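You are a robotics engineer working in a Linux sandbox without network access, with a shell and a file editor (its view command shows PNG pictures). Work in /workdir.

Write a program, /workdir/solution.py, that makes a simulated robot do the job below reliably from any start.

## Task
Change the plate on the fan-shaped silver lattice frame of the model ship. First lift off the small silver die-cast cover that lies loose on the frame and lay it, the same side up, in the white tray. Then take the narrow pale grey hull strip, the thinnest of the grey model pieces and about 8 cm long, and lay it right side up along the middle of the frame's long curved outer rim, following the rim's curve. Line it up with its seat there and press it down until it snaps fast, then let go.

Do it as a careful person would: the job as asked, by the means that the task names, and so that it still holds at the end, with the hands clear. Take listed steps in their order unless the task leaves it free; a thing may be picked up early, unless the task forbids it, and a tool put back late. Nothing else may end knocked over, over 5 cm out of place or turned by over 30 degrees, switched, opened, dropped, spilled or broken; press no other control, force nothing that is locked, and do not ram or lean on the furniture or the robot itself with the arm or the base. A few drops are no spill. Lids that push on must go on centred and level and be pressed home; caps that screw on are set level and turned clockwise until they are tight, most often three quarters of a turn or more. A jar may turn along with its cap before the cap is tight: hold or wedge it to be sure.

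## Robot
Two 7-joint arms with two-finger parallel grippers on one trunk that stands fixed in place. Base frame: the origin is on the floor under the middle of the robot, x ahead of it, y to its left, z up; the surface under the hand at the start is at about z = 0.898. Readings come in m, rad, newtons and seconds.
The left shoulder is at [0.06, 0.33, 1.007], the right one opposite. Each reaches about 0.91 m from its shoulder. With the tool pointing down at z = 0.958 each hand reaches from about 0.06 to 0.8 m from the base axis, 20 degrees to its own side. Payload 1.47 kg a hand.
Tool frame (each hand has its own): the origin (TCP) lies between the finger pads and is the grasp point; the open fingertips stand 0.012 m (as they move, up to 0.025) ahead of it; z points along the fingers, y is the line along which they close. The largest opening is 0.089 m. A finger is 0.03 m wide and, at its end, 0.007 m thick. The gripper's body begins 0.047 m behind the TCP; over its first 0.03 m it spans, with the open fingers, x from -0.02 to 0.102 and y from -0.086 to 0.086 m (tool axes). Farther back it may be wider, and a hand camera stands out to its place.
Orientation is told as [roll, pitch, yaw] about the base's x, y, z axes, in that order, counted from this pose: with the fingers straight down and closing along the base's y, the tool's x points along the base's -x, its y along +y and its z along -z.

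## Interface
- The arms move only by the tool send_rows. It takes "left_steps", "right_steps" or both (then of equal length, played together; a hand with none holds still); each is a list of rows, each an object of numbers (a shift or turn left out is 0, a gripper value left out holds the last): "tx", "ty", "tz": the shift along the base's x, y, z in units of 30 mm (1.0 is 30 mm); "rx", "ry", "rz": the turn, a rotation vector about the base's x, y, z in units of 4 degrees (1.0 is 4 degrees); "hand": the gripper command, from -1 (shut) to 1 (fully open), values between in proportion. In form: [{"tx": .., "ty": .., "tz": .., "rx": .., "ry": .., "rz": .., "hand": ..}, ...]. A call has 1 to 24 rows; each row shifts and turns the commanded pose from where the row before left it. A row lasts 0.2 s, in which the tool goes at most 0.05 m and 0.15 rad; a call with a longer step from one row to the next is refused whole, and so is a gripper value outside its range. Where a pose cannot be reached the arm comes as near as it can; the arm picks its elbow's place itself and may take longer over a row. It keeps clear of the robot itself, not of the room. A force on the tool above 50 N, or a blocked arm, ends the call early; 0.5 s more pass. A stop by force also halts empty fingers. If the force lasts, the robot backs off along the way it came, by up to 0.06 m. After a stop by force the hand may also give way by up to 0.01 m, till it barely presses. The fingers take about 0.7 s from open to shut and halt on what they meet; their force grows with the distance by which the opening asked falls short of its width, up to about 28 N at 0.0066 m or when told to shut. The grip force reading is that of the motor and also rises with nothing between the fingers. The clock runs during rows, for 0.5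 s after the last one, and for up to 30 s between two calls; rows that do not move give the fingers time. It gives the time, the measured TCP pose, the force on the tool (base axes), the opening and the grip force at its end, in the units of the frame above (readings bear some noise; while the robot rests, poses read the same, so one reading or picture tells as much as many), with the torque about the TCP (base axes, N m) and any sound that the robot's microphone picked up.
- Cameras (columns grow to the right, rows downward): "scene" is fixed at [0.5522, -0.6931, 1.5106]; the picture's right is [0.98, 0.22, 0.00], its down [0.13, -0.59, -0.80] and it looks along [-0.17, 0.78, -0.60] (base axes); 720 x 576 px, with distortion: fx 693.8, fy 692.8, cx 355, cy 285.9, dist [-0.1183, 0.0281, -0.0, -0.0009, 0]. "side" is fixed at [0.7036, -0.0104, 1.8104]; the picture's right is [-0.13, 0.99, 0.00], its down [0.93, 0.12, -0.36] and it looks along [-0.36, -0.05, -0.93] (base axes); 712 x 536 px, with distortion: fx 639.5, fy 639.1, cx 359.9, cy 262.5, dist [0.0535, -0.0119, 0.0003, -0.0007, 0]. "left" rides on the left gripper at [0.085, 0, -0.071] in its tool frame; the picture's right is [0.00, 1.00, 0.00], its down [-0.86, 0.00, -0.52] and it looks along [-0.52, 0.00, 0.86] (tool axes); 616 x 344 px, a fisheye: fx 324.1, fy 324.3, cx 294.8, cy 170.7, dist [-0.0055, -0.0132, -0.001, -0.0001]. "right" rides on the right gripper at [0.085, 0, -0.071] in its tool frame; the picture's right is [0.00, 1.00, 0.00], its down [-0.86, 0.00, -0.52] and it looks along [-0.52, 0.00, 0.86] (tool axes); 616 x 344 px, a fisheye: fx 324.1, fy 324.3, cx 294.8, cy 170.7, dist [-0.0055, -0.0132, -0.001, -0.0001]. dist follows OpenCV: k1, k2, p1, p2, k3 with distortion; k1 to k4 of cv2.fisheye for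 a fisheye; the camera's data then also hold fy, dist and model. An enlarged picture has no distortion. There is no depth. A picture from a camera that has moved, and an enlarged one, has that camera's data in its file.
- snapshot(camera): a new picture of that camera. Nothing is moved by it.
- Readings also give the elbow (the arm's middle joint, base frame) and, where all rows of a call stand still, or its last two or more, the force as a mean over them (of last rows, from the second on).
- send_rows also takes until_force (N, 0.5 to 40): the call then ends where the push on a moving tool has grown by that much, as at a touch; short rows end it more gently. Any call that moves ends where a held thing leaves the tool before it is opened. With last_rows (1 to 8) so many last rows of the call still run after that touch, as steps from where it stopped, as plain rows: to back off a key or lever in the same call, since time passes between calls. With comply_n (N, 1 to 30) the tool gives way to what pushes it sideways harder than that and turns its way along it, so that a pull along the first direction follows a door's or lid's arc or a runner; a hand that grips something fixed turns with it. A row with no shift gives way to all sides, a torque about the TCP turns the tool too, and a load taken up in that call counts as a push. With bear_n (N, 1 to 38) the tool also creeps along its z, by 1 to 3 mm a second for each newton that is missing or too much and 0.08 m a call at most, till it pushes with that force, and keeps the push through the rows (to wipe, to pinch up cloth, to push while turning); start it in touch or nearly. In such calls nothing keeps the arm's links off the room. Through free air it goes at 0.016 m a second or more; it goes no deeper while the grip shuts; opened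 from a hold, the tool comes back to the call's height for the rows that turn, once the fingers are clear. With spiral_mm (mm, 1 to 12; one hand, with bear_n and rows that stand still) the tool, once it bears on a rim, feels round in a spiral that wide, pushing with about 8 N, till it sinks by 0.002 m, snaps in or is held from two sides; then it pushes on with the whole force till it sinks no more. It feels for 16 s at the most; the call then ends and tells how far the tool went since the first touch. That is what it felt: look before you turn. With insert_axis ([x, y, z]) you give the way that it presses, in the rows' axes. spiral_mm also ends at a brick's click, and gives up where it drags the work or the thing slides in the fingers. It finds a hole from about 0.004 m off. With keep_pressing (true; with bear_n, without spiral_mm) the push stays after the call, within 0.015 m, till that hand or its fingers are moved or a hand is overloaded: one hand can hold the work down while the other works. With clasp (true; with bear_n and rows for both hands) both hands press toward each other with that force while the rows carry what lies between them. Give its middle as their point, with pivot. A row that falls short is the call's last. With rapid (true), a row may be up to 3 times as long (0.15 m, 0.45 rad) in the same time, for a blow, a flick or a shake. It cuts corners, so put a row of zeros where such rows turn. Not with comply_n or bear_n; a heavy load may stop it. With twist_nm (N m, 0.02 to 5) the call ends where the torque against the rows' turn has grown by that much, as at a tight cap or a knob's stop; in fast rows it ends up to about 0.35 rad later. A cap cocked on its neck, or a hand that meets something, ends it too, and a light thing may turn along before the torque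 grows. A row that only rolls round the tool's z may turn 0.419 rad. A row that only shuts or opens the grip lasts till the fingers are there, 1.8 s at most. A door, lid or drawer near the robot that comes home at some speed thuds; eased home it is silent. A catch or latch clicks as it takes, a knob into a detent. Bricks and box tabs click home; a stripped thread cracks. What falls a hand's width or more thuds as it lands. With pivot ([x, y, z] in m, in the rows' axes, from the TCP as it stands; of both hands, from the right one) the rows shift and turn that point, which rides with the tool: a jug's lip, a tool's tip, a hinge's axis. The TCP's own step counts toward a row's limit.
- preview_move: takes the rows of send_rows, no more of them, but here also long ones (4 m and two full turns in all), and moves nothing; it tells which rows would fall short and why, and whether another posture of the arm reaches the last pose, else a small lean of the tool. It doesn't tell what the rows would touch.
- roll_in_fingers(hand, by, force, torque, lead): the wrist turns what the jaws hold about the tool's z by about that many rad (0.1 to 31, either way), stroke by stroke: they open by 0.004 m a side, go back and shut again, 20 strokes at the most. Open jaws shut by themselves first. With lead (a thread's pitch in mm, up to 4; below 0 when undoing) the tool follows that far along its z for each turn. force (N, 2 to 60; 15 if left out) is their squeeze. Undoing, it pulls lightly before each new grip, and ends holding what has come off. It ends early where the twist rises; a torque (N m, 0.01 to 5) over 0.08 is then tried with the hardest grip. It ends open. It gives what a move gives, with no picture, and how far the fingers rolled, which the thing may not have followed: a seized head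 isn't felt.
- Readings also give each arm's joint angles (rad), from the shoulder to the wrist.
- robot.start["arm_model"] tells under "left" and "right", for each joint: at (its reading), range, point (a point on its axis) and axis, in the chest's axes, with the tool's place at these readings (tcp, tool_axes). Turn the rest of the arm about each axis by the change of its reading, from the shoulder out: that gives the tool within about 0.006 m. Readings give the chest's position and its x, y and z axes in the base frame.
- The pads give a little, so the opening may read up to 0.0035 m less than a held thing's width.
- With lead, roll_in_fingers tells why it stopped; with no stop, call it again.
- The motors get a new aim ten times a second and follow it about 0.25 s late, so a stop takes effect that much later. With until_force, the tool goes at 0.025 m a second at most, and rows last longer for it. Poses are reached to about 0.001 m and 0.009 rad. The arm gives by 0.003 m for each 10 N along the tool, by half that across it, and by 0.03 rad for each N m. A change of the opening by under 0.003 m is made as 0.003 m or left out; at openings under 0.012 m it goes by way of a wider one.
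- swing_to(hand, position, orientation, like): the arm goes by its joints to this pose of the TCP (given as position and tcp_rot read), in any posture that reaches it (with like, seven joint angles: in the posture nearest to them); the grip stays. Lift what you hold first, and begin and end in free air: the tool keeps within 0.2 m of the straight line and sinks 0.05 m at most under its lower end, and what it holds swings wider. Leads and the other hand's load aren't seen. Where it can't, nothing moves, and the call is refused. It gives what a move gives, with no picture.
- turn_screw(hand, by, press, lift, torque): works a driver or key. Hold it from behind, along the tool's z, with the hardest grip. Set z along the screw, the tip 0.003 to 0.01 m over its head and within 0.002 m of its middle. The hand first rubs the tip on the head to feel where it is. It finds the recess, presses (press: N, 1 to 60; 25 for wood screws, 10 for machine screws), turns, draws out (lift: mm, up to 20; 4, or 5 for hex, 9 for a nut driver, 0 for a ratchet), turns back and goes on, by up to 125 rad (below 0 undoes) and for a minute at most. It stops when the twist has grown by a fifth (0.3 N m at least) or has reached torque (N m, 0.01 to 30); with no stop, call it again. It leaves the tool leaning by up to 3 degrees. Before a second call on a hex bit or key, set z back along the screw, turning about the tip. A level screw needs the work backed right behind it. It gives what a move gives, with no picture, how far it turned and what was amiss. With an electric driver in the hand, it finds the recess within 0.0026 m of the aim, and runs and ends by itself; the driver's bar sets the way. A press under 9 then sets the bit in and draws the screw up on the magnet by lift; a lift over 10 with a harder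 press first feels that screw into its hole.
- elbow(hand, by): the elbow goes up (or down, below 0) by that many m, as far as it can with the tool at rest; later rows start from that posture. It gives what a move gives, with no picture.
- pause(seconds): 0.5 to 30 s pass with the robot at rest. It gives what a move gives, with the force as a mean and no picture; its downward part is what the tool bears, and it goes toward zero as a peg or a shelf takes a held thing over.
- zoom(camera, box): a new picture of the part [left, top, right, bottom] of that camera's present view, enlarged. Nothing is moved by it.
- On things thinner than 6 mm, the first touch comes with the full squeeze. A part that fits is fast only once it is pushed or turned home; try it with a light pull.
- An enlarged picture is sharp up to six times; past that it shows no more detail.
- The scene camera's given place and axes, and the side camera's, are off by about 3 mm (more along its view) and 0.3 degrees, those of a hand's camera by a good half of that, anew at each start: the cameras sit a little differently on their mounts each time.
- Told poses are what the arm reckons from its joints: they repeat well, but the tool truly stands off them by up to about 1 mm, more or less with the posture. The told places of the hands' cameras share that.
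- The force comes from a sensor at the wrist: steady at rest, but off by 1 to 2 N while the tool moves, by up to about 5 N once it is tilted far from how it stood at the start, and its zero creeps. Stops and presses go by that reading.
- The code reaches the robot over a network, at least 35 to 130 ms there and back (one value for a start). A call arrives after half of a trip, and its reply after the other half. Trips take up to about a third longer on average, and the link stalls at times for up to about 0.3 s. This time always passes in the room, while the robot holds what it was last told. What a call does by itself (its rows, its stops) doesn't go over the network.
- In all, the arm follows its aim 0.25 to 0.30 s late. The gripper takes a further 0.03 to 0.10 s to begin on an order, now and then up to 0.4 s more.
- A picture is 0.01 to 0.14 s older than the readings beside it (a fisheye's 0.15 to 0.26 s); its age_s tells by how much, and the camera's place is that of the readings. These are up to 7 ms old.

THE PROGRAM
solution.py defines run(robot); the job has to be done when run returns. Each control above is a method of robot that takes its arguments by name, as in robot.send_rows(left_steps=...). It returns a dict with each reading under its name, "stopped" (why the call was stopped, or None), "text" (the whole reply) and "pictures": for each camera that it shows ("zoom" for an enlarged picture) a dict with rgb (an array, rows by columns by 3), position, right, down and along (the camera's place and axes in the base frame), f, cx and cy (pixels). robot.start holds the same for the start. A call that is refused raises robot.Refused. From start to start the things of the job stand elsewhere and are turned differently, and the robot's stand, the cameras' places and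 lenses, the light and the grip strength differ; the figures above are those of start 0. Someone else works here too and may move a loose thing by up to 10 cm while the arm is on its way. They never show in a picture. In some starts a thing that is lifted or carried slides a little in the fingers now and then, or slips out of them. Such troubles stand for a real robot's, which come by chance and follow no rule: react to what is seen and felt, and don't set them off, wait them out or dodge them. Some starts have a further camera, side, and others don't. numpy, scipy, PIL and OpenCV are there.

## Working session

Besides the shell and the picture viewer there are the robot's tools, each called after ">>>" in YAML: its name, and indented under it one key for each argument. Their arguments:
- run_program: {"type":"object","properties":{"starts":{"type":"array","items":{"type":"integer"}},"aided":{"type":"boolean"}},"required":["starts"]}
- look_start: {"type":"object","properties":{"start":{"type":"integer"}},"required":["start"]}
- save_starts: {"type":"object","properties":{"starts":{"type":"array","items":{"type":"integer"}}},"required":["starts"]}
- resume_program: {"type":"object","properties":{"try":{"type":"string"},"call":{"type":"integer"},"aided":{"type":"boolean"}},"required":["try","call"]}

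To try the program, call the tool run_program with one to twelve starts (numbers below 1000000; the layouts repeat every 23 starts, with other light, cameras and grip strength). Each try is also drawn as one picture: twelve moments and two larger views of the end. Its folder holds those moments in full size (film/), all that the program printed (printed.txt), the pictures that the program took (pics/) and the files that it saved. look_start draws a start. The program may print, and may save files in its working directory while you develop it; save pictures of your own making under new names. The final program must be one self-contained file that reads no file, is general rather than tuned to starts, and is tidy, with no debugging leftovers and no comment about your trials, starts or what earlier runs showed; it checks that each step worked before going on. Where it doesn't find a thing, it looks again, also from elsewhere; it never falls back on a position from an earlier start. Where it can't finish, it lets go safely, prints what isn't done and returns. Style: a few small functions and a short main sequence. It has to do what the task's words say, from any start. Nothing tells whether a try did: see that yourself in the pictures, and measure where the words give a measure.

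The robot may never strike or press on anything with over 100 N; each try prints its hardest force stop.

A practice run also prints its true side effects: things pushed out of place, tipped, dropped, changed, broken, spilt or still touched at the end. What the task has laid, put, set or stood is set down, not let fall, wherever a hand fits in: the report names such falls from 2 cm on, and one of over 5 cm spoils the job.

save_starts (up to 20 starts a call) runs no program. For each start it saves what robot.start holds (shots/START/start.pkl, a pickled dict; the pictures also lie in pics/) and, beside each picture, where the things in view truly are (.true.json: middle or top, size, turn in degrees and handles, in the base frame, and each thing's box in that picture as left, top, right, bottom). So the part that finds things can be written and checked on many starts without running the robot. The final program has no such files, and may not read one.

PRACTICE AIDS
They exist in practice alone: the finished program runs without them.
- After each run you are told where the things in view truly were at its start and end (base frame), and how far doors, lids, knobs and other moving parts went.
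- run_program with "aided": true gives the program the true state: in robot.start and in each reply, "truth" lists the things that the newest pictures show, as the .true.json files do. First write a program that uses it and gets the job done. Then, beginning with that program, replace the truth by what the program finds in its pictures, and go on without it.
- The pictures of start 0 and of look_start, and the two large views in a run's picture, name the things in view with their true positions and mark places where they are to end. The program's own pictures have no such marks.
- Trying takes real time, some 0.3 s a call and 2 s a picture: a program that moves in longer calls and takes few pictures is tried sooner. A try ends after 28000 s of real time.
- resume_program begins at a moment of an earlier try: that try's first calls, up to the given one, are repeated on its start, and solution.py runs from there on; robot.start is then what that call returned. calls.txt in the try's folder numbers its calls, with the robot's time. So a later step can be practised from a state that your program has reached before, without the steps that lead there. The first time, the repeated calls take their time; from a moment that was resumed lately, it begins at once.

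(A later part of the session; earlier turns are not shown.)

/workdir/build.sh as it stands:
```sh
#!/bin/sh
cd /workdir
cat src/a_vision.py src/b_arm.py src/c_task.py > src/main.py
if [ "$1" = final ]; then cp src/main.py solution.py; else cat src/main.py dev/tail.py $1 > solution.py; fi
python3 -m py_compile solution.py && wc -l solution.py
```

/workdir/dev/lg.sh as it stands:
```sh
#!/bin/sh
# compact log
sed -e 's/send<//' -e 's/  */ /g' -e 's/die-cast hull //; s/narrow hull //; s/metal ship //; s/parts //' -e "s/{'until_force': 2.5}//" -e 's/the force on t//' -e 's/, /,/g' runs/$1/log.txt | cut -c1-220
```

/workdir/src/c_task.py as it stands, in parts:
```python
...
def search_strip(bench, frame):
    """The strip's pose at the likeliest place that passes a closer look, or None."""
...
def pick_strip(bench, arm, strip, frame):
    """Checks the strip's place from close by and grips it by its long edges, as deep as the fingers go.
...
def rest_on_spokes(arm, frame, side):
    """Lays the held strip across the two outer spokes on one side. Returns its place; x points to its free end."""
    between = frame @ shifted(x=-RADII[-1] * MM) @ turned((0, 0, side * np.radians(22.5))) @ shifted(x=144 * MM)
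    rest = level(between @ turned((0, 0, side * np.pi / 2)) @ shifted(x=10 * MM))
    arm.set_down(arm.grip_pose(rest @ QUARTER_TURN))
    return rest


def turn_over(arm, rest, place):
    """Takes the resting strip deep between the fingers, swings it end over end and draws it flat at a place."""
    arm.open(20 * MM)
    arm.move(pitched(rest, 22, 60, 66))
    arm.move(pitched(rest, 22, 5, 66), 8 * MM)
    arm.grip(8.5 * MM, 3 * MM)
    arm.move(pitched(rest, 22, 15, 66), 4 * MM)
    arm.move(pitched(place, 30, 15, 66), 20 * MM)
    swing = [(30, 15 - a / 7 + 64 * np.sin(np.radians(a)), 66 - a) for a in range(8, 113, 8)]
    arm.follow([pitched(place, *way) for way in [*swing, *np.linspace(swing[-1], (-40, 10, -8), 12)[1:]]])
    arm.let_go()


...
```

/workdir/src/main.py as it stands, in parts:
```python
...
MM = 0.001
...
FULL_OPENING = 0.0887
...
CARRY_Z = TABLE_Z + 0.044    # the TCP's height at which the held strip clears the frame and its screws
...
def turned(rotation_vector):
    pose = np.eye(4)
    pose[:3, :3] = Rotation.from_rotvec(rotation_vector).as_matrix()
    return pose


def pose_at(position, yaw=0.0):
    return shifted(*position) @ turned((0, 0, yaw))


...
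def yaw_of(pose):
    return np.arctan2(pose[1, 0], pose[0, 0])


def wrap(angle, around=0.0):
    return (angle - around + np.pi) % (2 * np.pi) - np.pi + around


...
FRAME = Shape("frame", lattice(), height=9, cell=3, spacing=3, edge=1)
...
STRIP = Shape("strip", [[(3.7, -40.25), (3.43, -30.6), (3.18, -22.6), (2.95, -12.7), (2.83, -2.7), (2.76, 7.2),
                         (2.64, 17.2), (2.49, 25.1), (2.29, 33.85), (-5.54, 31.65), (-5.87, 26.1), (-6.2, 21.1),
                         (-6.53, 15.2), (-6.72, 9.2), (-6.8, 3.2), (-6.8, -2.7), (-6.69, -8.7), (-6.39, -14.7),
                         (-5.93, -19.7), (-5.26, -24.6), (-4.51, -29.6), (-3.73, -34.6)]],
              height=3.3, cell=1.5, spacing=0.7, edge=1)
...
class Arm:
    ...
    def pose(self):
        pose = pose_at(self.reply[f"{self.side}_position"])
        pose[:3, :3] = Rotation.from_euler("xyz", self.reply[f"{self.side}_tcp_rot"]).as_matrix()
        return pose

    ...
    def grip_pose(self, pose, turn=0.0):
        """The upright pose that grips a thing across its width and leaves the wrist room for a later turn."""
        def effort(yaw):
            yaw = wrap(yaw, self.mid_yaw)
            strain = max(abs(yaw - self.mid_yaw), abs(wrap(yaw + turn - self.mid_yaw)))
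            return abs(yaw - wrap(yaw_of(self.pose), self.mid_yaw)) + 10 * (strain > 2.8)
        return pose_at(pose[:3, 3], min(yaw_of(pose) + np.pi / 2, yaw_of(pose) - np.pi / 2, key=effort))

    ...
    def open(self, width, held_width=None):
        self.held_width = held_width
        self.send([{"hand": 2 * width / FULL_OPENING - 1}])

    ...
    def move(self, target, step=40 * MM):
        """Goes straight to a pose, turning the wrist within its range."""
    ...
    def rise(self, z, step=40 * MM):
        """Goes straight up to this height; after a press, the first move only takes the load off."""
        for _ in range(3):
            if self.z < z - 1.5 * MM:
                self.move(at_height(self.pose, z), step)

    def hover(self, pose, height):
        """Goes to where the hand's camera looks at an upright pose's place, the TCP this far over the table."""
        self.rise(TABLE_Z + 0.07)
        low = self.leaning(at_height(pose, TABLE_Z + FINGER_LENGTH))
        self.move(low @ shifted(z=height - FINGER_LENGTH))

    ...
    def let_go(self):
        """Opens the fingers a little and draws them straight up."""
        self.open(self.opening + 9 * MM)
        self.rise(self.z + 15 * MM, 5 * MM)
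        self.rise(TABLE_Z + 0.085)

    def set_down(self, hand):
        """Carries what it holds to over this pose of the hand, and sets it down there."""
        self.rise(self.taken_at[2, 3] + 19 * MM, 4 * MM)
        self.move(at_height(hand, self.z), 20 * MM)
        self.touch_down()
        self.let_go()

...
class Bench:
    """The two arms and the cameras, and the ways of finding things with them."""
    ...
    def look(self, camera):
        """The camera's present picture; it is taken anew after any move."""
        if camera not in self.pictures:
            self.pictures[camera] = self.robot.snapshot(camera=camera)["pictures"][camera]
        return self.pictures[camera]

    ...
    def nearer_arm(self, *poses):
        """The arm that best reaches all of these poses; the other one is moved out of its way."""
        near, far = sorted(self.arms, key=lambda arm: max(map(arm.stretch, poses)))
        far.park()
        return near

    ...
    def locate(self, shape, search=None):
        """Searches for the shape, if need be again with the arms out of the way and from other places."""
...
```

```bash
cd /workdir && r=$(ls runs | tail -1); sh dev/lg.sh $r | grep -v -E "snapshot|TRUE (cover|tray)" | cut -c1-135 | head -120; tail -3 runs/$r/printed.txt
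```

```text
 TRUE frame ([0.449,-0.1,0.903],-90.0,0)
 TRUE strip ([0.402,0.142,0.899],85.0,178)
 find frame (545.2 -99.0 904.0 | -0.10 -0.38 -0.19) 0.89 0.60
 find frame (537.0 -99.2 908.9 | 0.09 0.27 0.08) 0.91 0.61
 fit frame (537.0 -99.2 908.9 | 0.00 0.00 0.08) -> (545.2 -99.0 903.9 | -0.11 -0.37 -0.19) 0.95
 fit frame (537.0 -99.2 908.9 | 0.00 0.00 0.08) -> (537.9 -101.0 909.1 | 0.00 0.00 -0.06) 0.09
 fit frame (537.0 -99.2 908.9 | 0.00 0.00 0.08) -> (536.9 -99.3 909.0 | 0.08 0.27 0.07) 0.96
 findb strip (414.6 144.9 901.8 | -0.00 0.03 -6.64) 0.74 0.51
 findb strip (403.7 139.0 904.0 | -0.01 0.00 -6.59) 0.83 0.37
 findb strip (403.1 142.6 901.5 | -0.00 -0.00 -7.62) 0.75 0.74
 4 zoom {'camera': 'left','box': [188,148,385,247]}
 findZ strip (403.3 139.8 903.5 | 0.01 -0.00 -6.49) 0.77 0.00
 findZ UPT (403.0 136.7 902.6 | -0.13 0.02 -4.59) 0.87 0.04
 findZ strip (403.3 139.8 903.5 | 0.01 -0.00 -6.49) 0.77 0.00
 findZ UPT (403.0 136.7 902.6 | -0.13 0.02 -4.59) 0.87 0.04
 5 94.9 L follow n=2 p=[398.2,104.7,1047.6] rot=[-0.1,-0.3,89.9] F=[0.0,0.6,0.0] op=23.5 g=0 
 6 97.9 L follow n=12 p=[329.7,450.7,1167.8] rot=[-0.2,0.1,0.0] F=[0.0,0.2,-0.2] op=23.5 g=0 
 7 98.7 R open n=1 p=[330.0,-450.6,1167.8] rot=[0.0,0.1,0.2] F=[-0.4,0.0,-0.1] op=24.5 g=0 
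 8 103.3 R follow n=16 p=[404.1,136.2,957.6] rot=[0.0,-0.1,-94.6] F=[-0.2,-0.1,0.1] op=24.5 g=0 
 fit frame (537.0 -99.2 908.9 | 0.00 0.00 0.08) -> (538.0 -97.7 908.8 | 0.02 -0.01 -0.30) 0.15
 10 zoom {'camera': 'right','box': [162,125,422,255]}
 findZ strip (404.1 143.8 902.0 | 0.01 0.00 -6.58) 0.70 0.00
 findZ UPT (403.7 139.7 901.3 | 0.11 0.01 -4.75) 0.90 0.12
 findZb strip (404.1 143.8 902.0 | 0.01 0.00 -6.58) 0.70 0.00
 findZb UPT (403.7 139.7 901.3 | 0.11 0.01 -4.75) 0.90 0.12
 11 106.3 R follow n=2 p=[400.7,140.3,941.6] rot=[0.0,-0.1,-94.6] F=[-0.1,0.1,0.0] op=24.5 g=0 
 12 111.5 R touch_down n=24  p=[401.4,140.3,922.6] rot=[0.0,-0.1,-94.6] F=[-0.2,-0.4,0.6] op=24.5 g=0 STOP  
 13 112.7 R touch_down n=10  p=[401.5,140.3,922.6] rot=[0.0,-0.1,-94.6] F=[-0.3,-0.4,0.7] op=24.5 g=0 STOP  
 14 113.5 R pick_strip n=1 p=[401.5,140.4,922.6] rot=[0.0,0.0,-94.6] F=[0.0,0.0,1.6] op=24.5 g=0 
 15 114.7 R open n=1 p=[401.4,140.5,922.5] rot=[0.0,0.0,-94.5] F=[-0.6,-0.5,2.5] op=8.9 g=19 
 TRUE strip ([0.402,0.142,0.899],87.0,179)
 16 116.3 R follow n=5 p=[401.4,140.4,940.3] rot=[0.0,0.0,-94.5] F=[-0.3,0.0,0.0] op=8.9 g=18 
 TRUE strip ([0.402,0.142,0.917],87.0,179)
 17 118.8 R follow n=9 p=[386.6,-35.1,941.5] rot=[0.0,0.3,-67.7] F=[-0.2,0.1,0.1] op=8.9 g=18 
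 TRUE strip ([0.387,-0.033,0.918],114.0,179)
 18 121.7 R touch_down n=24  p=[386.9,-35.0,931.8] rot=[-0.1,0.1,-67.8] F=[-0.2,0.1,-0.2] op=8.9 g=18 STOP  
 TRUE strip ([0.387,-0.033,0.908],114.0,179)
 19 122.9 R touch_down n=19  p=[387.1,-35.0,931.8] rot=[-0.1,0.2,-67.8] F=[-0.2,0.0,0.1] op=8.9 g=18 STOP  
 20 123.9 R open n=1 p=[387.1,-34.9,931.8] rot=[-0.1,0.2,-67.8] F=[0.0,0.1,-0.3] op=18.0 g=0 
 TRUE strip ([0.387,-0.033,0.908],114.0,177)
 21 125.3 R follow n=4 p=[386.9,-35.3,947.1] rot=[-0.1,0.2,-67.8] F=[-0.4,0.2,0.0] op=18.0 g=0 
 22 126.1 R follow n=1 p=[386.8,-35.5,982.9] rot=[-0.1,0.2,-67.8] F=[-0.3,-0.1,-0.2] op=18.0 g=0 
 23 127.1 R follow n=2 p=[387.0,-35.5,1047.9] rot=[-0.1,0.2,-67.8] F=[0.0,0.0,-0.3] op=18.0 g=0 
 24 129.9 R follow n=11 p=[329.3,-449.9,1167.9] rot=[0.0,-0.2,0.4] F=[0.0,0.0,-0.1] op=18.0 g=0 
 25 130.7 L open n=1 p=[330.1,450.4,1167.6] rot=[-0.1,0.2,0.2] F=[-0.5,0.7,-0.3] op=19.7 g=0 
 26 136.1 L follow n=23 p=[371.5,-0.7,981.1] rot=[-0.5,66.0,112.2] F=[-0.5,3.0,0.3] op=19.7 g=0 
 27 138.3 L follow n=7 p=[371.5,0.5,926.8] rot=[0.6,66.2,113.1] F=[-0.8,2.9,0.8] op=19.7 g=0 
 28 139.5 L open n=1 p=[371.6,0.6,927.0] rot=[0.6,66.2,113.1] F=[-0.7,2.7,0.7] op=7.9 g=22 
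 TRUE strip ([0.387,-0.034,0.908],118.0,179)
 29 140.7 L follow n=3 p=[373.1,0.5,936.8] rot=[0.6,66.2,113.1] F=[-0.7,2.7,0.4] op=7.9 g=22 
 TRUE strip ([0.388,-0.034,0.918],118.0,179)
 30 144.1 L follow n=10 p=[402.9,182.8,937.6] rot=[-0.5,65.7,89.4] F=[-0.9,2.8,-0.4] op=7.7 g=15 
 TRUE strip ([0.403,0.144,0.917],94.0,176)
 31 149.5 L follow n=24 p=[403.3,83.9,933.8] rot=[0.1,-11.5,90.0] F=[0.2,0.5,-0.4] op=7.7 g=16 
 TRUE strip ([0.403,0.125,0.907],-91.0,17)
 32 151.4 L follow n=1 p=[402.3,80.1,929.6] rot=[0.1,-8.0,90.0] F=[-0.1,0.4,-0.3] op=5.3 g=0 STOP the held thing left the tool; the com
 TRUE strip ([0.385,0.118,0.899],-68.0,178)
 33 152.2 L open n=1 p=[402.3,80.1,929.6] rot=[0.1,-8.0,90.0] F=[-0.3,0.2,0.0] op=13.9 g=0 
 34 153.6 L follow n=4 p=[402.4,80.1,944.9] rot=[0.1,-8.0,90.0] F=[-0.6,0.4,-0.1] op=13.9 g=0 
 35 154.5 L follow n=1 p=[402.1,80.2,983.6] rot=[0.0,-7.9,90.0] F=[-0.3,0.6,0.1] op=13.9 g=0 
 36 155.9 L open n=1 p=[402.4,80.1,983.0] rot=[0.1,-7.9,90.0] F=[-0.4,0.6,-0.3] op=88.8 g=0 
 37 156.8 L follow n=1 p=[402.2,80.2,1017.6] rot=[-0.1,0.0,89.9] F=[-0.1,0.6,-0.2] op=88.8 g=0 
 find frame (545.3 -99.0 904.0 | -0.11 -0.38 -0.21) 0.89 0.60
 find frame (537.5 -99.1 908.9 | 0.05 0.21 0.00) 0.91 0.60
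 fit frame (537.5 -99.1 908.9 | 0.00 0.00 0.00) -> (545.3 -99.0 903.9 | -0.12 -0.38 -0.21) 0.95
 fit frame (537.5 -99.1 908.9 | 0.00 0.00 0.00) -> (538.6 -100.9 908.2 | -0.00 0.01 0.00) 0.20
 fit frame (537.5 -99.1 908.9 | 0.00 0.00 0.00) -> (537.4 -99.2 909.0 | 0.04 0.21 -0.01) 0.96
 findb strip (393.8 118.3 900.6 | 0.00 0.05 -160.74) 0.91 0.50
 findb strip (384.0 112.6 904.6 | 0.01 0.02 -160.31) 0.77 0.45
 findb strip (384.2 116.9 901.8 | 0.00 0.03 -163.79) 0.70 0.63
 41 zoom {'camera': 'scene','box': [384,363,478,411]}
 findZ strip (394.1 119.0 899.9 | -0.00 0.08 -160.37) 0.51 0.14
 findZ UPT (389.7 121.8 895.4 | -0.03 0.13 -158.40) 0.46 0.15
 findZ strip (394.1 119.0 899.9 | -0.00 0.08 -160.37) 0.51 0.14
 findZ UPT (389.7 121.8 895.4 | -0.03 0.13 -158.40) 0.46 0.15
 42 zoom {'camera': 'left','box': [231,134,414,225]}
 findZ strip (383.5 113.0 906.1 | -0.02 0.02 -160.16) 0.72 0.00
 findZ UPT (382.0 117.5 904.7 | 0.10 0.04 -158.38) 0.90 0.00
 findZ strip (383.5 113.0 906.1 | -0.02 0.02 -160.16) 0.72 0.00
 findZ UPT (382.0 117.5 904.7 | 0.10 0.04 -158.38) 0.90 0.00
 43 164.3 L follow n=1 p=[402.1,80.2,1048.1] rot=[-0.1,0.0,89.9] F=[-0.5,0.6,-0.2] op=88.8 g=0 
 44 167.3 L follow n=12 p=[330.3,450.0,1168.2] rot=[0.0,0.2,0.1] F=[-0.4,0.5,-0.2] op=88.8 g=0 
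 45 168.3 R open n=1 p=[329.7,-449.7,1167.4] rot=[0.0,-0.2,0.3] F=[-0.2,-0.1,-0.3] op=24.0 g=0 
 46 172.3 R follow n=16 p=[381.9,118.7,955.2] rot=[0.1,-0.1,-68.4] F=[-0.2,-0.3,-0.2] op=24.0 g=0 
 fit frame (537.5 -99.1 908.9 | 0.00 0.00 0.00) -> (532.5 -90.4 911.8 | 0.01 0.01 -0.59) 0.08
 48 zoom {'camera': 'right','box': [160,132,420,262]}
 findZ strip (383.8 119.4 902.9 | -0.00 -0.00 -160.12) 0.77 0.00
 findZ UPT (382.7 122.3 902.1 | -0.13 0.02 -158.22) 0.87 0.00
 findZb strip (383.8 119.4 902.9 | -0.00 -0.00 -160.12) 0.77 0.00
 findZb UPT (382.7 122.3 902.1 | -0.13 0.02 -158.22) 0.87 0.00
 49 174.1 R follow n=2 p=[385.2,122.5,944.1] rot=[0.2,-0.1,-68.3] F=[-0.2,-0.1,0.2] op=24.0 g=0 
 50 179.5 R touch_down n=24  p=[385.3,122.6,922.5] rot=[0.2,-0.1,-68.3] F=[-0.2,-0.2,0.6] op=24.0 g=0 STOP  
 51 180.8 R touch_down n=10  p=[385.2,122.6,922.5] rot=[0.2,-0.1,-68.3] F=[-0.1,-0.3,0.7] op=24.0 g=0 STOP  
 52 181.6 R pick_strip n=1 p=[385.3,122.6,922.5] rot=[0.2,0.0,-68.3] F=[0.0,-0.3,1.8] op=24.0 g=0 
 53 182.8 R open n=1 p=[385.7,122.5,922.7] rot=[0.0,0.3,-68.0] F=[0.2,-0.3,2.8] op=8.4 g=21 
 TRUE strip ([0.386,0.119,0.899],-67.0,179)
 54 185.2 R follow n=5 p=[385.0,122.4,941.1] rot=[-0.1,0.2,-68.0] F=[0.0,0.1,-0.1] op=6.0 g=0 STOP the held thing left the tool; the co
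 TRUE strip ([0.38,0.113,0.899],-70.0,0)
 55 186.2 R open n=1 p=[385.0,122.3,941.1] rot=[-0.1,0.2,-68.0] F=[-0.1,0.1,-0.2] op=14.9 g=0 
 56 187.6 R follow n=4 p=[384.8,122.2,956.1] rot=[-0.1,0.2,-68.0] F=[-0.2,-0.2,-0.2] op=14.9 g=0 
 57 188.4 R follow n=1 p=[384.8,121.9,982.5] rot=[-0.1,0.2,-68.0] F=[0.1,0.1,-0.4] op=14.9 g=0 
 58 189.8 R open n=1 p=[384.8,122.0,983.0] rot=[0.0,0.2,-68.0] F=[0.0,-0.1,-0.2] op=88.3 g=0 
 59 190.7 R follow n=1 p=[384.8,121.8,1017.4] rot=[-0.1,0.2,-68.0] F=[0.0,-0.1,-0.6] op=88.3 g=0 
 find frame (545.3 -99.0 904.0 | -0.11 -0.39 -0.21) 0.89 0.61
 find frame (538.1 -97.0 907.4 | 0.09 0.10 -0.22) 0.73 0.46
 fit frame (545.3 -99.0 904.0 | 0.00 0.00 -0.21) -> (545.1 -99.2 903.6 | -0.14 -0.35 -0.20) 0.95
 fit frame (545.3 -99.0 904.0 | 0.00 0.00 -0.21) -> (538.2 -97.8 907.0 | -0.01 -0.05 -0.34) 0.50
 fit frame (545.3 -99.0 904.0 | 0.00 0.00 -0.21) -> (538.1 -97.0 907.4 | 0.09 0.11 -0.22) 0.91
 findb strip (390.4 118.8 901.2 | 0.00 -0.01 19.86) 0.97 0.50
 findb strip (379.5 120.1 903.7 | -0.06 -0.00 20.28) 0.98 0.44
 findb strip (380.4 119.1 901.7 | 0.02 -0.00 19.85) 0.99 0.50
 63 zoom {'camera': 'right','box': [187,89,381,187]}
 findZ strip (381.0 118.5 901.2 | -0.01 -0.01 20.07) 0.98 0.00
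 findZ UPT (382.3 115.1 900.8 | 0.00 -0.00 21.96) 0.73 0.00
 findZ strip (381.0 118.5 901.2 | -0.01 -0.01 20.07) 0.98 0.00
 findZ UPT (382.3 115.1 900.8 | 0.00 -0.00 21.96) 0.73 0.00
 64 198.1 R open n=1 p=[384.9,121.9,1017.8] rot=[0.0,0.2,-68.0] F=[0.0,-0.2,-0.1] op=24.5 g=0 
 65 199.1 R follow n=2 p=[381.0,119.0,956.8] rot=[-0.1,-0.1,-69.7] F=[-0.2,0.1,0.3] op=24.5 g=0 
 fit frame (545.3 -99.0 904.0 | 0.00 0.00 -0.21) -> (537.7 -103.7 904.8 | 0.00 -0.01 -0.40) 0.06
 67 zoom {'camera': 'right','box': [162,125,422,255]}
slips 4
```

```bash
cd /workdir && cat > dev/ev.sh <<'EOF'
#!/bin/sh
# events only
sh /workdir/dev/lg.sh $1 | grep -E "TRUE strip|left the tool|heard|Not done|findZ|##|g=[12][0-9].*zzz" | sed 's/; the comm.*//; s/ p=\[.*op=/ op=/; s/STOP the held thing //; s/ | [-0-9.]* [-0-9.]* / | /' | awk '/findZ/{ if($NF=="" )next; sc=$(NF-1); if(sc+0>b+0){b=sc; l=$0}; z=1; next} {if(z){print l; z=0; b=0}; print}' | cut -c1-110
EOF
sh dev/ev.sh 049_start32 | tail -42
```

```text
 TRUE strip ([0.387,-0.034,0.908],118.0,179)
 TRUE strip ([0.388,-0.034,0.918],118.0,179)
 TRUE strip ([0.403,0.144,0.917],94.0,176)
 TRUE strip ([0.403,0.125,0.907],-91.0,17)
 32 151.4 L follow n=1 op=5.3 g=0 left the tool
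 TRUE strip ([0.385,0.118,0.899],-68.0,178)
 findZ UPT (382.0 117.5 904.7 | -158.38) 0.90 0.00
 TRUE strip ([0.386,0.119,0.899],-67.0,179)
 54 185.2 R follow n=5 op=6.0 g=0 left the tool
 TRUE strip ([0.38,0.113,0.899],-70.0,0)
 findZ strip (381.0 118.5 901.2 | 20.07) 0.98 0.00
 TRUE strip ([0.381,0.113,0.899],-71.0,0)
 TRUE strip ([0.381,0.113,0.918],-71.0,0)
 74 213.2 R follow n=13 op=5.3 g=0 left the tool
 TRUE strip ([0.403,0.098,0.899],-75.0,178)
 findZ UPT (400.5 102.1 899.3 | -164.32) 0.93 0.00
 TRUE strip ([0.403,0.098,0.899],-73.0,179)
 TRUE strip ([0.403,0.097,0.917],-73.0,179)
 TRUE strip ([0.397,-0.038,0.917],-66.0,180)
 TRUE strip ([0.397,-0.038,0.908],-67.0,179)
 TRUE strip ([0.397,-0.038,0.908],-67.0,177)
 TRUE strip ([0.397,-0.038,0.908],-69.0,177)
 TRUE strip ([0.396,-0.039,0.917],-69.0,177)
 TRUE strip ([0.401,0.141,0.917],-92.0,177)
 TRUE strip ([0.404,0.126,0.907],89.0,17)
 TRUE strip ([0.404,0.12,0.904],88.0,16)
 TRUE strip ([0.405,0.119,0.899],91.0,0)
 findZ strip (403.5 117.3 901.9 | -179.19) 0.95 0.00
 TRUE strip ([0.405,0.119,0.899],89.0,0)
 TRUE strip ([0.405,0.119,0.918],89.0,0)
129 306.8 R follow n=23 op=6.5 g=0 left the tool
 TRUE strip ([0.39,0.104,0.899],61.0,0)
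 findZ strip (387.2 104.1 902.1 | 150.53) 0.95 0.00
 TRUE strip ([0.388,0.105,0.899],59.0,0)
 TRUE strip ([0.388,0.104,0.918],59.0,0)
 TRUE strip ([0.512,-0.098,0.918],-91.0,0)
 TRUE strip ([0.505,-0.098,0.918],-91.0,0)
 TRUE strip ([0.535,-0.101,0.916],-90.0,0)
 TRUE strip ([0.535,-0.101,0.91],-90.0,0)
170 358.8 R work_in n=3 {'bear_n': 12} op=0.0 g=22 {'heard': 'snap'}
 TRUE strip ([0.534,-0.102,0.909],-90.0,0)
 TRUE strip ([0.533,-0.102,0.909],-90.0,0)
```

```bash
cd /workdir && sh dev/lg.sh 049_start32 | grep -E "^ ?(6[89]|7[0-4]|12[4-9]|14[4-9]|15[0-2]) " | cut -c1-140; for d in runs/0{15,16,17,18,19,27,33,40}_*; do n=$(grep -c "left the tool" $d/log.txt 2>/dev/null); [ "$n" != 0 ] && echo "$d: $(grep -B3 'left the tool' $d/log.txt | grep -E 'op=' | grep -E -B1 'left the tool' | grep -oE ' n=[0-9]+|op=[0-9.]+' | tr '\n' ' ')"; done
```

```text
 68 201.0 R follow n=2 p=[379.1,117.0,941.8] rot=[-0.2,-0.1,-70.2] F=[-0.1,0.0,0.1] op=24.5 g=0 
 69 206.2 R touch_down n=24  p=[378.9,117.0,922.5] rot=[-0.1,-0.1,-70.2] F=[-0.4,-0.2,0.4] op=24.5 g=0 STOP  
 70 207.5 R touch_down n=10  p=[378.9,117.0,922.5] rot=[-0.1,-0.1,-70.2] F=[-0.4,-0.3,0.4] op=24.5 g=0 STOP  
 71 208.3 R pick_strip n=1 p=[379.0,117.1,922.5] rot=[-0.1,0.0,-70.2] F=[-0.5,-0.3,1.7] op=24.5 g=0 
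 72 209.7 R open n=1 p=[379.0,117.2,922.4] rot=[0.0,0.0,-70.2] F=[-0.6,-0.3,2.2] op=9.6 g=18 
 73 211.9 R follow n=5 p=[378.9,117.0,941.0] rot=[0.0,0.0,-70.2] F=[-0.3,0.0,-0.2] op=9.6 g=16 
 74 213.2 R follow n=13 p=[416.0,55.1,941.8] rot=[0.1,0.0,-75.9] F=[-0.2,0.0,-0.2] op=5.3 g=0 STOP the held thing left the tool; the command
124 300.1 R touch_down n=24  p=[405.3,117.5,922.4] rot=[0.1,0.1,-89.5] F=[-0.2,0.0,0.4] op=24.0 g=0 STOP  
125 301.4 R touch_down n=10  p=[405.3,117.4,922.3] rot=[0.0,0.1,-89.5] F=[-0.4,-0.2,0.4] op=24.0 g=0 STOP  
126 302.2 R pick_strip n=1 p=[405.3,117.5,922.4] rot=[0.1,0.1,-89.5] F=[-0.1,0.0,1.6] op=24.0 g=0 
127 303.4 R open n=1 p=[405.1,117.5,922.3] rot=[0.0,0.1,-89.4] F=[-1.1,0.9,2.3] op=9.6 g=18 
128 305.2 R follow n=5 p=[405.5,117.3,941.6] rot=[0.0,0.2,-89.4] F=[0.0,0.0,-0.3] op=9.6 g=18 
129 306.8 R follow n=23 p=[427.2,68.6,941.5] rot=[-0.3,0.0,-130.7] F=[-0.1,-0.1,0.0] op=6.5 g=0 STOP the held thing left the tool; the comma
144 328.3 R touch_down n=24  p=[387.6,103.3,922.5] rot=[0.1,-0.4,-119.6] F=[-0.2,-0.3,0.7] op=24.0 g=0 STOP  
145 329.6 R touch_down n=10  p=[387.7,103.4,922.5] rot=[0.1,-0.4,-119.6] F=[-0.3,-0.4,0.6] op=24.0 g=0 STOP  
146 330.4 R pick_strip n=1 p=[387.8,103.5,922.5] rot=[0.2,-0.4,-119.6] F=[-0.3,-0.2,0.4] op=24.0 g=0 
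147 331.4 R open n=1 p=[387.9,103.5,922.4] rot=[0.1,-0.3,-119.5] F=[-1.0,0.8,2.1] op=9.6 g=19 
148 333.0 R follow n=5 p=[387.3,103.0,941.4] rot=[0.1,-0.3,-119.5] F=[-0.1,0.0,-0.2] op=9.6 g=19 
149 337.4 R follow n=19 p=[511.1,-96.2,941.5] rot=[0.3,-0.1,89.9] F=[-0.3,0.2,-0.2] op=9.6 g=16 
150 snapshot {'camera': 'right'}
151 338.4 R follow n=1 p=[504.2,-96.7,941.4] rot=[-0.4,0.1,90.0] F=[-0.2,0.3,-0.4] op=9.6 g=16 
152 snapshot {'camera': 'right'}
runs/015_start1:  n=4 op=18.7  n=10 op=0.0 
runs/015_start3:  n=1 op=24.8  n=4 op=0.0  n=11 op=0.0 
runs/016_start6:  n=4 op=24.8  n=9 op=0.0 
runs/016_start7:  n=1 op=24.8  n=4 op=0.0  n=4 op=24.8  n=16 op=0.0 
runs/019_start1:  n=5 op=9.5  n=14 op=6.1 
runs/027_start1:  n=1 op=25.2  n=4 op=0.0  n=4 op=24.1  n=12 op=0.0  n=1 op=25.2  n=4 op=0.0 
runs/027_start3:  n=12 op=25.2  n=9 op=0.0 
runs/033_start24:  n=1 op=25.2  n=4 op=0.0  n=3 op=6.5  n=4 op=5.3  n=23 op=6.0 
runs/033_start27:  n=4 op=25.2  n=12 op=0.0 
runs/033_start30:  n=12 op=25.2  n=13 op=0.0  n=2 op=25.2  n=11 op=0.0  n=5 op=9.6  n=13 op=5.2 
runs/040_start24:  n=4 op=25.2  n=12 op=0.0  n=4 op=24.7  n=11 op=0.0  n=4 op=24.7  n=3 op=0.0  n=1 op=24.7  n=4 op=0.0  n=5 op=9.6  n=14 op=6.0 
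runs/040_start31:  n=4 op=25.3  n=11 op=0.0 
runs/040_start34:  n=5 op=9.6  n=17 op=6.4  n=5 op=8.8  n=23 op=5.2 
```

```bash
cd /workdir && sed -i 's/(-40, 10, -8), 12)/(-25, 24, -28), 9)/' src/c_task.py && cat > dev/x_cycle.py <<'EOF'

def truth(bench):
    bench.look('left'); bench.look('right')
    return _SEEN['narrow hull strip']
def _run(robot):
    bench=Bench(robot); home=None
    for k in range(10):
        frame = bench.locate(FRAME)
        strip = bench.locate(STRIP, lambda: search_strip(bench, frame))
        home = strip if home is None else home
        arm = bench.nearer_arm(home); before=_SEEN['narrow hull strip']; stage='pick'
        try:
            held, shape = pick_strip(bench, arm, strip, frame)
            if held is None:
                arm.set_down(arm.grip_pose(home)); stage='home'
            else:
                side = np.sign((home - frame)[:3, 3] @ frame[:3, 1]); stage='rest'
                if k%4>=2:
                    arm.rise(CARRY_Z,4*MM); arm.move(arm.pose@turned((0,0,-np.pi if wrap(yaw_of(arm.pose),2.4)>2.4 else np.pi))) if shape is STRIP else None
                rest = rest_on_spokes(arm, frame, side)
                end='blunt' if (((arm.pose@held)[:3,1]@rest[:3,0])>0)==(shape is STRIP) else 'pointed'
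                stage='turn '+end
                turn_over(arm, rest, pose_at(home[:3, 3], yaw_of(frame) + side * np.pi / 2)); stage='ok '+end
        except Missed:
            stage='MISSED '+stage+' @%.0f'%np.degrees(arm.reply[arm.side+'_tcp_rot'][1])
            arm.let_go(); arm.open(FULL_OPENING)
        arm.hover(arm.grip_pose(home), 0.12)
        print('##',k,stage,before,'->',truth(bench))
EOF
./build.sh dev/x_cycle.py
```

```text
813 solution.py
```

>>> run_program:
  starts: [0,7]
  aided: true

```text
start 0: the program ran to its end; ended at 587 s after 332 calls; force stops 0; side effects: spine strip tipped; picture: runs/050_start0/film.png
truly, at the start (base frame, m): die-cast hull cover middle [0.451, -0.101, 0.912], turned -90.0 degrees; parts tray top [0.62, -0.05, 0.903], turned -90.0 degrees; metal ship frame middle [0.42, -0.1, 0.903], turned -90.0 degrees; narrow hull strip middle [0.349, 0.148, 0.899], turned -90.0 degrees; port frame screw middle [0.339, -0.056, 0.913], turned to -0.0 degrees (shut 0.0, open 3240.0); starboard frame screw middle [0.339, -0.144, 0.913], turned to -0.0 degrees (shut 0.0, open 3240.0); tweezers middle [0.596, 0.08, 0.905], turned -21.0 degrees; tweezers leg middle [0.591, 0.088, 0.905], turned to -0.0 degrees (shut 0.0, open 5.0); phone middle [0.595, 0.243, 0.906], turned -96.0 degrees; remote number 9 key middle [0.651, 0.16, 0.917], slid to -0.0 (shut 0.0, open 0.001); remote number 8 key middle [0.654, 0.17, 0.917], slid to -0.0 (shut 0.0, open 0.001); strip of black tape middle [0.549, -0.211, 0.9], turned -90.0 degrees; remote number 6 key middle [0.661, 0.157, 0.917], slid to -0.0 (shut 0.0, open 0.001); remote number 7 key middle [0.657, 0.181, 0.917], slid to -0.0 (shut 0.0, open 0.001);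 measuring cup middle [0.664, 0.11, 0.916], turned -90.0 degrees; remote number 5 key middle [0.664, 0.167, 0.917], slid to -0.0 (shut 0.0, open 0.001)
truly, at the end (base frame, m): die-cast hull cover middle [0.451, -0.101, 0.912], turned -90.0 degrees; parts tray top [0.62, -0.05, 0.903], turned -90.0 degrees; metal ship frame middle [0.42, -0.1, 0.903], turned -90.0 degrees; narrow hull strip middle [0.35, 0.139, 0.899], turned 85.0 degrees; tweezers middle [0.596, 0.08, 0.905], turned -21.0 degrees; tweezers leg middle [0.591, 0.088, 0.905], turned to -0.0 degrees (shut 0.0, open 5.0); phone middle [0.595, 0.243, 0.906], turned -96.0 degrees; cable clip middle [0.557, 0.355, 0.906], turned -62.0 degrees; remote number 9 key middle [0.651, 0.16, 0.917], slid to -0.0 (shut 0.0, open 0.001); remote number 8 key middle [0.654, 0.17, 0.917], slid to -0.0 (shut 0.0, open 0.001); remote number 7 key middle [0.657, 0.181, 0.917], slid to -0.0 (shut 0.0, open 0.001); remote number 6 key middle [0.661, 0.157, 0.917], slid to -0.0 (shut 0.0, open 0.001); model holder stand middle [0.56, -0.492, 0.93], turned -90.0 degrees; remote number 5 key middle [0.664, 0.167, 0.917], slid to -0.0 (shut 0.0, open 0.001); measuring cup middle [0.664, 0.11, 0.916], turned -90.0 degrees; remote number 4 key middle [0.667, 0.177, 0.917], slid to -0.0 (shut 0.0, open 0.001)
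truly, parts that move: port frame screw turns from 0 (shut) to 3240 (open) degrees: -0 at the start, -0 to -0 on the way, -0 at the end; starboard frame screw turns from 0 (shut) to 3240 (open) degrees: -0 at the start, -0 to -0 on the way, 0 at the end; tweezers leg turns from 0 (shut) to 5 (open) degrees: -0 at the start, -0 to -0 on the way, -0 at the end; remote number 9 key slides from 0 (shut) to 1 (open) mm: -0 at the start, -0 to -0 on the way, -0 at the end; remote number 8 key slides from 0 (shut) to 1 (open) mm: -0 at the start, -0 to -0 on the way, -0 at the end; remote number 6 key slides from 0 (shut) to 1 (open) mm: -0 at the start, -0 to -0 on the way, -0 at the end; remote number 7 key slides from 0 (shut) to 1 (open) mm: -0 at the start, -0 to -0 on the way, -0 at the end; remote number 5 key slides from 0 (shut) to 1 (open) mm: -0 at the start, -0 to -0 on the way, -0 at the end
slips 0

start 7: the program crashed; ended at 252 s after 176 calls; force stops 0; side effects: spine strip tipped; picture: runs/050_start7/film.png
truly, at the start (base frame, m): die-cast hull cover middle [0.319, -0.151, 0.912], turned -90.0 degrees; parts tray top [0.62, -0.1, 0.903], turned -90.0 degrees; metal ship frame middle [0.288, -0.15, 0.903], turned -90.0 degrees; starboard frame screw middle [0.207, -0.194, 0.913], turned to -0.0 degrees (shut 0.0, open 3240.0); narrow hull strip middle [0.349, 0.098, 0.899], turned -90.0 degrees; strip of black tape middle [0.549, -0.261, 0.9], turned -90.0 degrees; port frame screw middle [0.207, -0.106, 0.913], turned to -0.0 degrees (shut 0.0, open 3240.0); nipper handle middle [0.611, -0.277, 0.904], turned to -0.0 degrees (shut 0.0, open 16.0); computer mouse middle [0.611, -0.387, 0.918], turned -78.0 degrees; tweezers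 leg middle [0.591, 0.038, 0.905], turned to -0.0 degrees (shut 0.0, open 5.0); tweezers middle [0.596, 0.03, 0.905], turned -21.0 degrees; phone middle [0.595, 0.193, 0.906], turned -96.0 degrees; window insert middle [0.599, -0.452, 0.901], turned -19.0 degrees; sprue nippers middle [0.657, -0.28, 0.904], turned -106.0 degrees; window insert middle [0.609, -0.453, 0.901], turned -7.0 degrees; model holder stand middle [0.56, -0.542, 0.93], turned -90.0 degrees
truly, at the end (base frame, m): die-cast hull cover middle [0.319, -0.151, 0.912], turned -90.0 degrees; parts tray top [0.62, -0.1, 0.903], turned -90.0 degrees; metal ship frame middle [0.288, -0.15, 0.903], turned -90.0 degrees; port frame screw middle [0.207, -0.106, 0.913], turned to 0.0 degrees (shut 0.0, open 3240.0); starboard frame screw middle [0.207, -0.194, 0.913], turned to 0.0 degrees (shut 0.0, open 3240.0); narrow hull strip middle [0.24, -0.063, 0.908], turned -56.0 degrees; bridge deck middle [0.348, 0.613, 0.907], turned -90.0 degrees; white charging plug middle [0.527, 0.469, 0.9], turned 180.0 degrees; work light key middle [0.573, 0.443, 0.936], slid to -0.0 (shut 0.0, open 0.001); pipette middle [0.543, 0.408, 0.905], turned 8.0 degrees; strip of black tape middle [0.549, -0.261, 0.9], turned -90.0 degrees; mixing cup middle [0.581, 0.39, 0.92], turned -50.0 degrees; pocket work light middle [0.593, 0.438, 0.915], turned -90.0 degrees; work light dimmer key middle [0.617, 0.443, 0.936], slid to -0.0 (shut 0.0, open 0.001); cable clip middle [0.557, 0.305, 0.906], turned -62.0 degrees; small camera middle [0.607, 0.544, 0.922], turned -148.0 degrees
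truly, parts that move: starboard frame screw turns from 0 (shut) to 3240 (open) degrees: -0 at the start, -0 to -0 on the way, 0 at the end; port frame screw turns from 0 (shut) to 3240 (open) degrees: -0 at the start, -0 to -0 on the way, 0 at the end; nipper handle turns from 0 (shut) to 16 (open) degrees: -0 at the start, -0 to -0 on the way, -0 at the end; tweezers leg turns from 0 (shut) to 5 (open) degrees: -0 at the start, -0 to -0 on the way, -0 at the end; remote number 9 key slides from 0 (shut) to 1 (open) mm: -0 at the start, -0 to -0 on the way, -0 at the end; remote number 8 key slides from 0 (shut) to 1 (open) mm: -0 at the start, -0 to -0 on the way, -0 at the end; remote number 7 key slides from 0 (shut) to 1 (open) mm: -0 at the start, -0 to -0 on the way, -0 at the end; remote number 6 key slides from 0 (shut) to 1 (open) mm: -0 at the start, -0 to -0 on the way, -0 at the end
slips 3
Traceback (most recent call last):
  File "solution.py", line 780, in run
    with contextlib.redirect_stdout(buf): _run(_Spy(robot))
                                          ~~~~^^^^^^^^^^^^^
  File "solution.py", line 794, in _run
    strip = bench.locate(STRIP, lambda: search_strip(bench, frame))
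  File "solution.py", line 464, in locate
    raise Unfinished(f"the {shape.name} is nowhere to be seen")
<run_path>.Unfinished: the strip is nowhere to be seen
```

```bash
cd /workdir && for r in $(ls runs | tail -2); do grep '##' runs/$r/log.txt; tail -3 runs/$r/printed.txt; done
```

```text
## 0 ok blunt ([0.349, 0.148, 0.899], -90.0, 0) -> ([0.35, 0.141, 0.899], 87.0, 178)
## 1 ok pointed ([0.35, 0.141, 0.899], 87.0, 178) -> ([0.347, 0.134, 0.899], -94.0, 0)
## 2 ok pointed ([0.347, 0.134, 0.899], -94.0, 0) -> ([0.355, 0.139, 0.899], -87.0, 0)
## 3 ok pointed ([0.355, 0.139, 0.899], -87.0, 0) -> ([0.357, 0.14, 0.899], -89.0, 0)
## 4 ok blunt ([0.357, 0.14, 0.899], -89.0, 0) -> ([0.354, 0.14, 0.899], 85.0, 178)
## 5 MISSED turn pointed @-28 ([0.354, 0.14, 0.899], 85.0, 178) -> ([0.331, 0.133, 0.899], -90.0, 178)
## 6 ok blunt ([0.331, 0.133, 0.899], -90.0, 178) -> ([0.348, 0.139, 0.899], 78.0, 0)
## 7 ok blunt ([0.348, 0.139, 0.899], 78.0, 0) -> ([0.357, 0.134, 0.899], 79.0, 178)
## 8 ok pointed ([0.357, 0.134, 0.899], 79.0, 178) -> ([0.345, 0.132, 0.899], -93.0, 0)
## 9 ok blunt ([0.345, 0.132, 0.899], -93.0, 0) -> ([0.35, 0.139, 0.899], 85.0, 178)
slips 0
## 0 MISSED rest @0 ([0.349, 0.098, 0.899], -90.0, 0) -> ([0.332, 0.053, 0.899], -83.0, 178)
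## 1 MISSED turn blunt @-28 ([0.332, 0.053, 0.899], -83.0, 178) -> ([0.367, 0.091, 0.899], 93.0, 178)
## 2 ok pointed ([0.367, 0.091, 0.899], 93.0, 178) -> ([0.353, 0.084, 0.899], -87.0, 0)
## 3 MISSED rest @-0 ([0.353, 0.084, 0.899], -87.0, 0) -> ([0.24, -0.063, 0.908], -56.0, 165)
  File "solution.py", line 464, in locate
    raise Unfinished(f"the {shape.name} is nowhere to be seen")
<run_path>.Unfinished: the strip is nowhere to be seen
```

```bash
cd /workdir && sh dev/lg.sh 050_start0 | grep -B12 -E "^## [2356]" | grep -E "TRUE strip|##|follow n=(2[0-9]|1[0-9]) " | cut -c1-130; sh dev/lg.sh 050_start7 | sed -n '/^## 3/,$p' | grep -E "find|zoom" | cut -c1-100 | head -50
```

```text
 TRUE strip ([0.36,-0.037,0.919],109.0,1)
 92 168.0 L follow n=10 p=[346.8,198.2,936.1] rot=[-0.7,66.2,89.5] F=[0.4,-0.5,-0.4] op=7.6 g=22 
 TRUE strip ([0.346,0.158,0.917],86.0,0)
 93 173.0 L follow n=22 p=[348.8,101.0,937.6] rot=[-0.1,-28.2,90.5] F=[0.7,0.0,0.7] op=7.6 g=22 
 TRUE strip ([0.347,0.142,0.913],-84.0,157)
 TRUE strip ([0.355,0.139,0.899],-87.0,0)
## 2 ok pointed ([0.347,0.134,0.899],-94.0,0) -> ([0.355,0.139,0.899],-87.0,0)
 TRUE strip ([0.36,-0.036,0.919],110.0,0)
126 230.4 L follow n=10 p=[347.3,198.0,936.3] rot=[0.1,65.8,90.2] F=[0.5,-0.4,-0.5] op=7.6 g=23 
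 TRUE strip ([0.347,0.158,0.917],88.0,0)
127 235.4 L follow n=22 p=[349.2,100.9,937.2] rot=[0.2,-27.9,90.1] F=[0.8,-0.3,1.4] op=7.6 g=22 
 TRUE strip ([0.348,0.142,0.913],-84.0,158)
 TRUE strip ([0.357,0.14,0.899],-89.0,0)
## 3 ok pointed ([0.355,0.139,0.899],-87.0,0) -> ([0.357,0.14,0.899],-89.0,0)
192 343.6 L follow n=10 p=[347.8,197.7,938.0] rot=[0.5,65.7,90.3] F=[0.9,-0.6,-0.1] op=8.5 g=22 
 TRUE strip ([0.348,0.165,0.918],91.0,178)
193 348.6 L follow n=22 p=[348.2,101.1,936.6] rot=[0.0,-27.8,90.0] F=[0.5,-0.9,0.7] op=2.9 g=14 
 TRUE strip ([0.349,0.136,0.912],-91.0,80)
 TRUE strip ([0.331,0.133,0.899],-90.0,178)
## 5 MISSED turn pointed @-28 ([0.354,0.14,0.899],85.0,178) -> ([0.331,0.133,0.899],-90.0,178)
 TRUE strip ([0.359,-0.036,0.918],-69.0,177)
225 397.5 L follow n=10 p=[347.8,198.9,937.1] rot=[0.6,65.7,90.9] F=[1.0,-0.6,-0.3] op=8.5 g=20 
 TRUE strip ([0.348,0.159,0.918],-90.0,177)
226 402.6 L follow n=22 p=[348.4,101.0,936.5] rot=[-0.3,-27.9,90.3] F=[0.9,-0.4,0.1] op=8.5 g=19 
 TRUE strip ([0.348,0.142,0.912],90.0,25)
 TRUE strip ([0.348,0.139,0.899],78.0,0)
## 6 ok blunt ([0.331,0.133,0.899],-90.0,178) -> ([0.348,0.139,0.899],78.0,0)
 find frame (373.6 -154.7 907.7 | -0.10 0.12 0.14) 0.76 0.55
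 find frame (376.8 -149.5 908.2 | 0.11 0.18 0.09) 0.77 0.54
 find frame (376.8 -150.0 906.5 | -0.00 0.05 0.04) 0.83 0.54
 findb strip (799.3 134.1 901.9 | -0.01 0.02 -143.34) 0.61 0.49
 findb strip (848.4 231.4 901.2 | 0.02 0.03 -1.91) 0.55 0.35
 find strip (204.8 359.0 901.4 | -0.00 0.00 -157.66) 0.47 0.40
 findb strip (236.6 -53.6 901.3 | 0.00 -0.00 37.84) 0.62 0.58
110 zoom {'camera': 'side','box': [305,318,391,361]}
 findZ strip (219.2 -122.9 901.2 | -0.00 -0.00 -71.02) 0.34 0.33
 findZ UPT (237.5 -62.5 901.9 | 0.00 0.02 -143.71) 0.47 0.33
 findZb strip (237.0 -62.2 901.5 | -0.00 0.00 -145.68) 0.62 0.00
 findZb UPT (236.0 -60.2 900.9 | 0.00 0.01 -143.44) 0.64 0.00
111 zoom {'camera': 'scene','box': [563,472,635,508]}
 findZ strip (804.4 126.7 901.6 | -0.02 -0.01 -143.32) 0.38 0.27
 findZ UPT (802.8 129.4 900.3 | -0.00 -0.01 -141.57) 0.38 0.27
 findZ strip (804.4 126.7 901.6 | -0.02 -0.01 -143.32) 0.38 0.27
 findZ UPT (802.8 129.4 900.3 | -0.00 -0.01 -141.57) 0.38 0.27
112 zoom {'camera': 'side','box': [496,0,565,34]}
 findZ strip (822.2 113.9 901.6 | 0.00 0.03 -143.13) 0.38
 findZ UPT (821.5 115.8 900.8 | 0.00 0.03 -141.32) 0.37
 findZ strip (822.2 113.9 901.6 | 0.00 0.03 -143.13) 0.38
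 findZ UPT (821.5 115.8 900.8 | 0.00 0.03 -141.32) 0.37
113 zoom {'camera': 'right','box': [531,289,572,309]}
 findZ strip (807.2 252.3 901.5 | 0.03 0.01 -1.34) 0.23 0.23
 findZ UPT (809.2 197.9 900.3 | -0.00 0.01 1.52) 0.26 0.12
 findZ strip (807.2 252.3 901.5 | 0.03 0.01 -1.34) 0.23 0.23
 findZ UPT (809.2 197.9 900.3 | -0.00 0.01 1.52) 0.26 0.12
114 zoom {'camera': 'scene','box': [408,165,464,193]}
 findZ strip (119.0 194.7 901.4 | -0.01 -0.00 -127.55) 0.30 0.28
 findZ UPT (122.0 192.4 900.6 | -0.01 0.00 -126.01) 0.28 0.14
 findZ strip (119.0 194.7 901.4 | -0.01 -0.00 -127.55) 0.30 0.28
 findZ UPT (122.0 192.4 900.6 | -0.01 0.00 -126.01) 0.28 0.14
115 zoom {'camera': 'left','box': [368,295,464,344]}
 findZ strip (216.5 362.6 901.2 | -0.00 0.00 -1.09) 0.37 0.16
 findZ UPT (203.4 360.9 900.4 | 0.00 0.00 -155.74) 0.36 0.12
 findZ strip (216.5 362.6 901.2 | -0.00 0.00 -1.09) 0.37 0.16
 findZ UPT (203.4 360.9 900.4 | 0.00 0.00 -155.74) 0.36 0.12
 findb strip (805.7 132.3 901.8 | 0.00 -0.02 38.38) 0.56 0.46
 findb strip (848.4 203.1 901.2 | 0.02 0.03 -0.58) 0.50 0.37
 find strip (832.1 402.7 900.8 | -0.01 -0.00 -99.45) 0.62 0.51
 findb strip (836.0 105.8 901.3 | -0.00 -0.00 39.97) 0.63 0.42
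122 zoom {'camera': 'side','box': [495,0,564,34]}
 findZ strip (822.4 113.7 901.6 | 0.00 0.03 -143.12) 0.36
 findZ UPT (821.1 116.3 900.7 | 0.00 0.03 -141.29) 0.37
 findZ strip (822.4 113.7 901.6 | 0.00 0.03 -143.12) 0.36
 findZ UPT (821.1 116.3 900.7 | 0.00 0.03 -141.29) 0.37
123 zoom {'camera': 'left','box': [236,314,295,344]}
 findZ strip (827.2 404.6 901.8 | 0.02 0.00 -100.21) 0.23 0.23
 findZ UPT (799.6 409.4 900.7 | 0.03 0.00 -100.27) 0.24 0.22
 findZ strip (827.2 404.6 901.8 | 0.02 0.00 -100.21) 0.23 0.23
```

```bash
cd /workdir && sh dev/lg.sh 050_start7 | sed -n '/^## 3/,$p' | grep -E "find|zoom" | grep -E -B1 "\((2[2-5][0-9])\.[0-9] -[4-7][0-9]" | cut -c1-100 | tail -40; ls runs/050_start7/pics/*.png | tail -22 | tr '\n' ' ' | sed 's/runs.050_start7.pics.//g'
```

```text
 find strip (204.8 359.0 901.4 | -0.00 0.00 -157.66) 0.47 0.40
 findb strip (236.6 -53.6 901.3 | 0.00 -0.00 37.84) 0.62 0.58
--
 findZ strip (219.2 -122.9 901.2 | -0.00 -0.00 -71.02) 0.34 0.33
 findZ UPT (237.5 -62.5 901.9 | 0.00 0.02 -143.71) 0.47 0.33
 findZb strip (237.0 -62.2 901.5 | -0.00 0.00 -145.68) 0.62 0.00
 findZb UPT (236.0 -60.2 900.9 | 0.00 0.01 -143.44) 0.64 0.00
--
135 zoom {'camera': 'side','box': [305,318,391,361]}
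 findZ strip (238.9 -69.8 901.2 | 0.00 -0.00 -60.77) 0.33 0.32
 findZ UPT (236.6 -61.3 902.0 | 0.00 0.03 -143.57) 0.53 0.34
 findZb strip (237.1 -62.2 901.5 | -0.00 0.00 -145.70) 0.61 0.00
 findZb UPT (236.1 -60.4 900.9 | 0.00 0.01 -143.48) 0.61 0.00
175_zoom.png 176_zoom.png 180_scene.png 181_right.png 182_left.png 183_side.png 184_zoom.png 185_zoom.png 186_zoom.png 187_zoom.png 188_zoom.png 189_zoom.png 194_scene.png 195_right.png 196_left.png 197_side.png 198_zoom.png 199_zoom.png 200_zoom.png 201_zoom.png 202_zoom.png 203_zoom.png 
```

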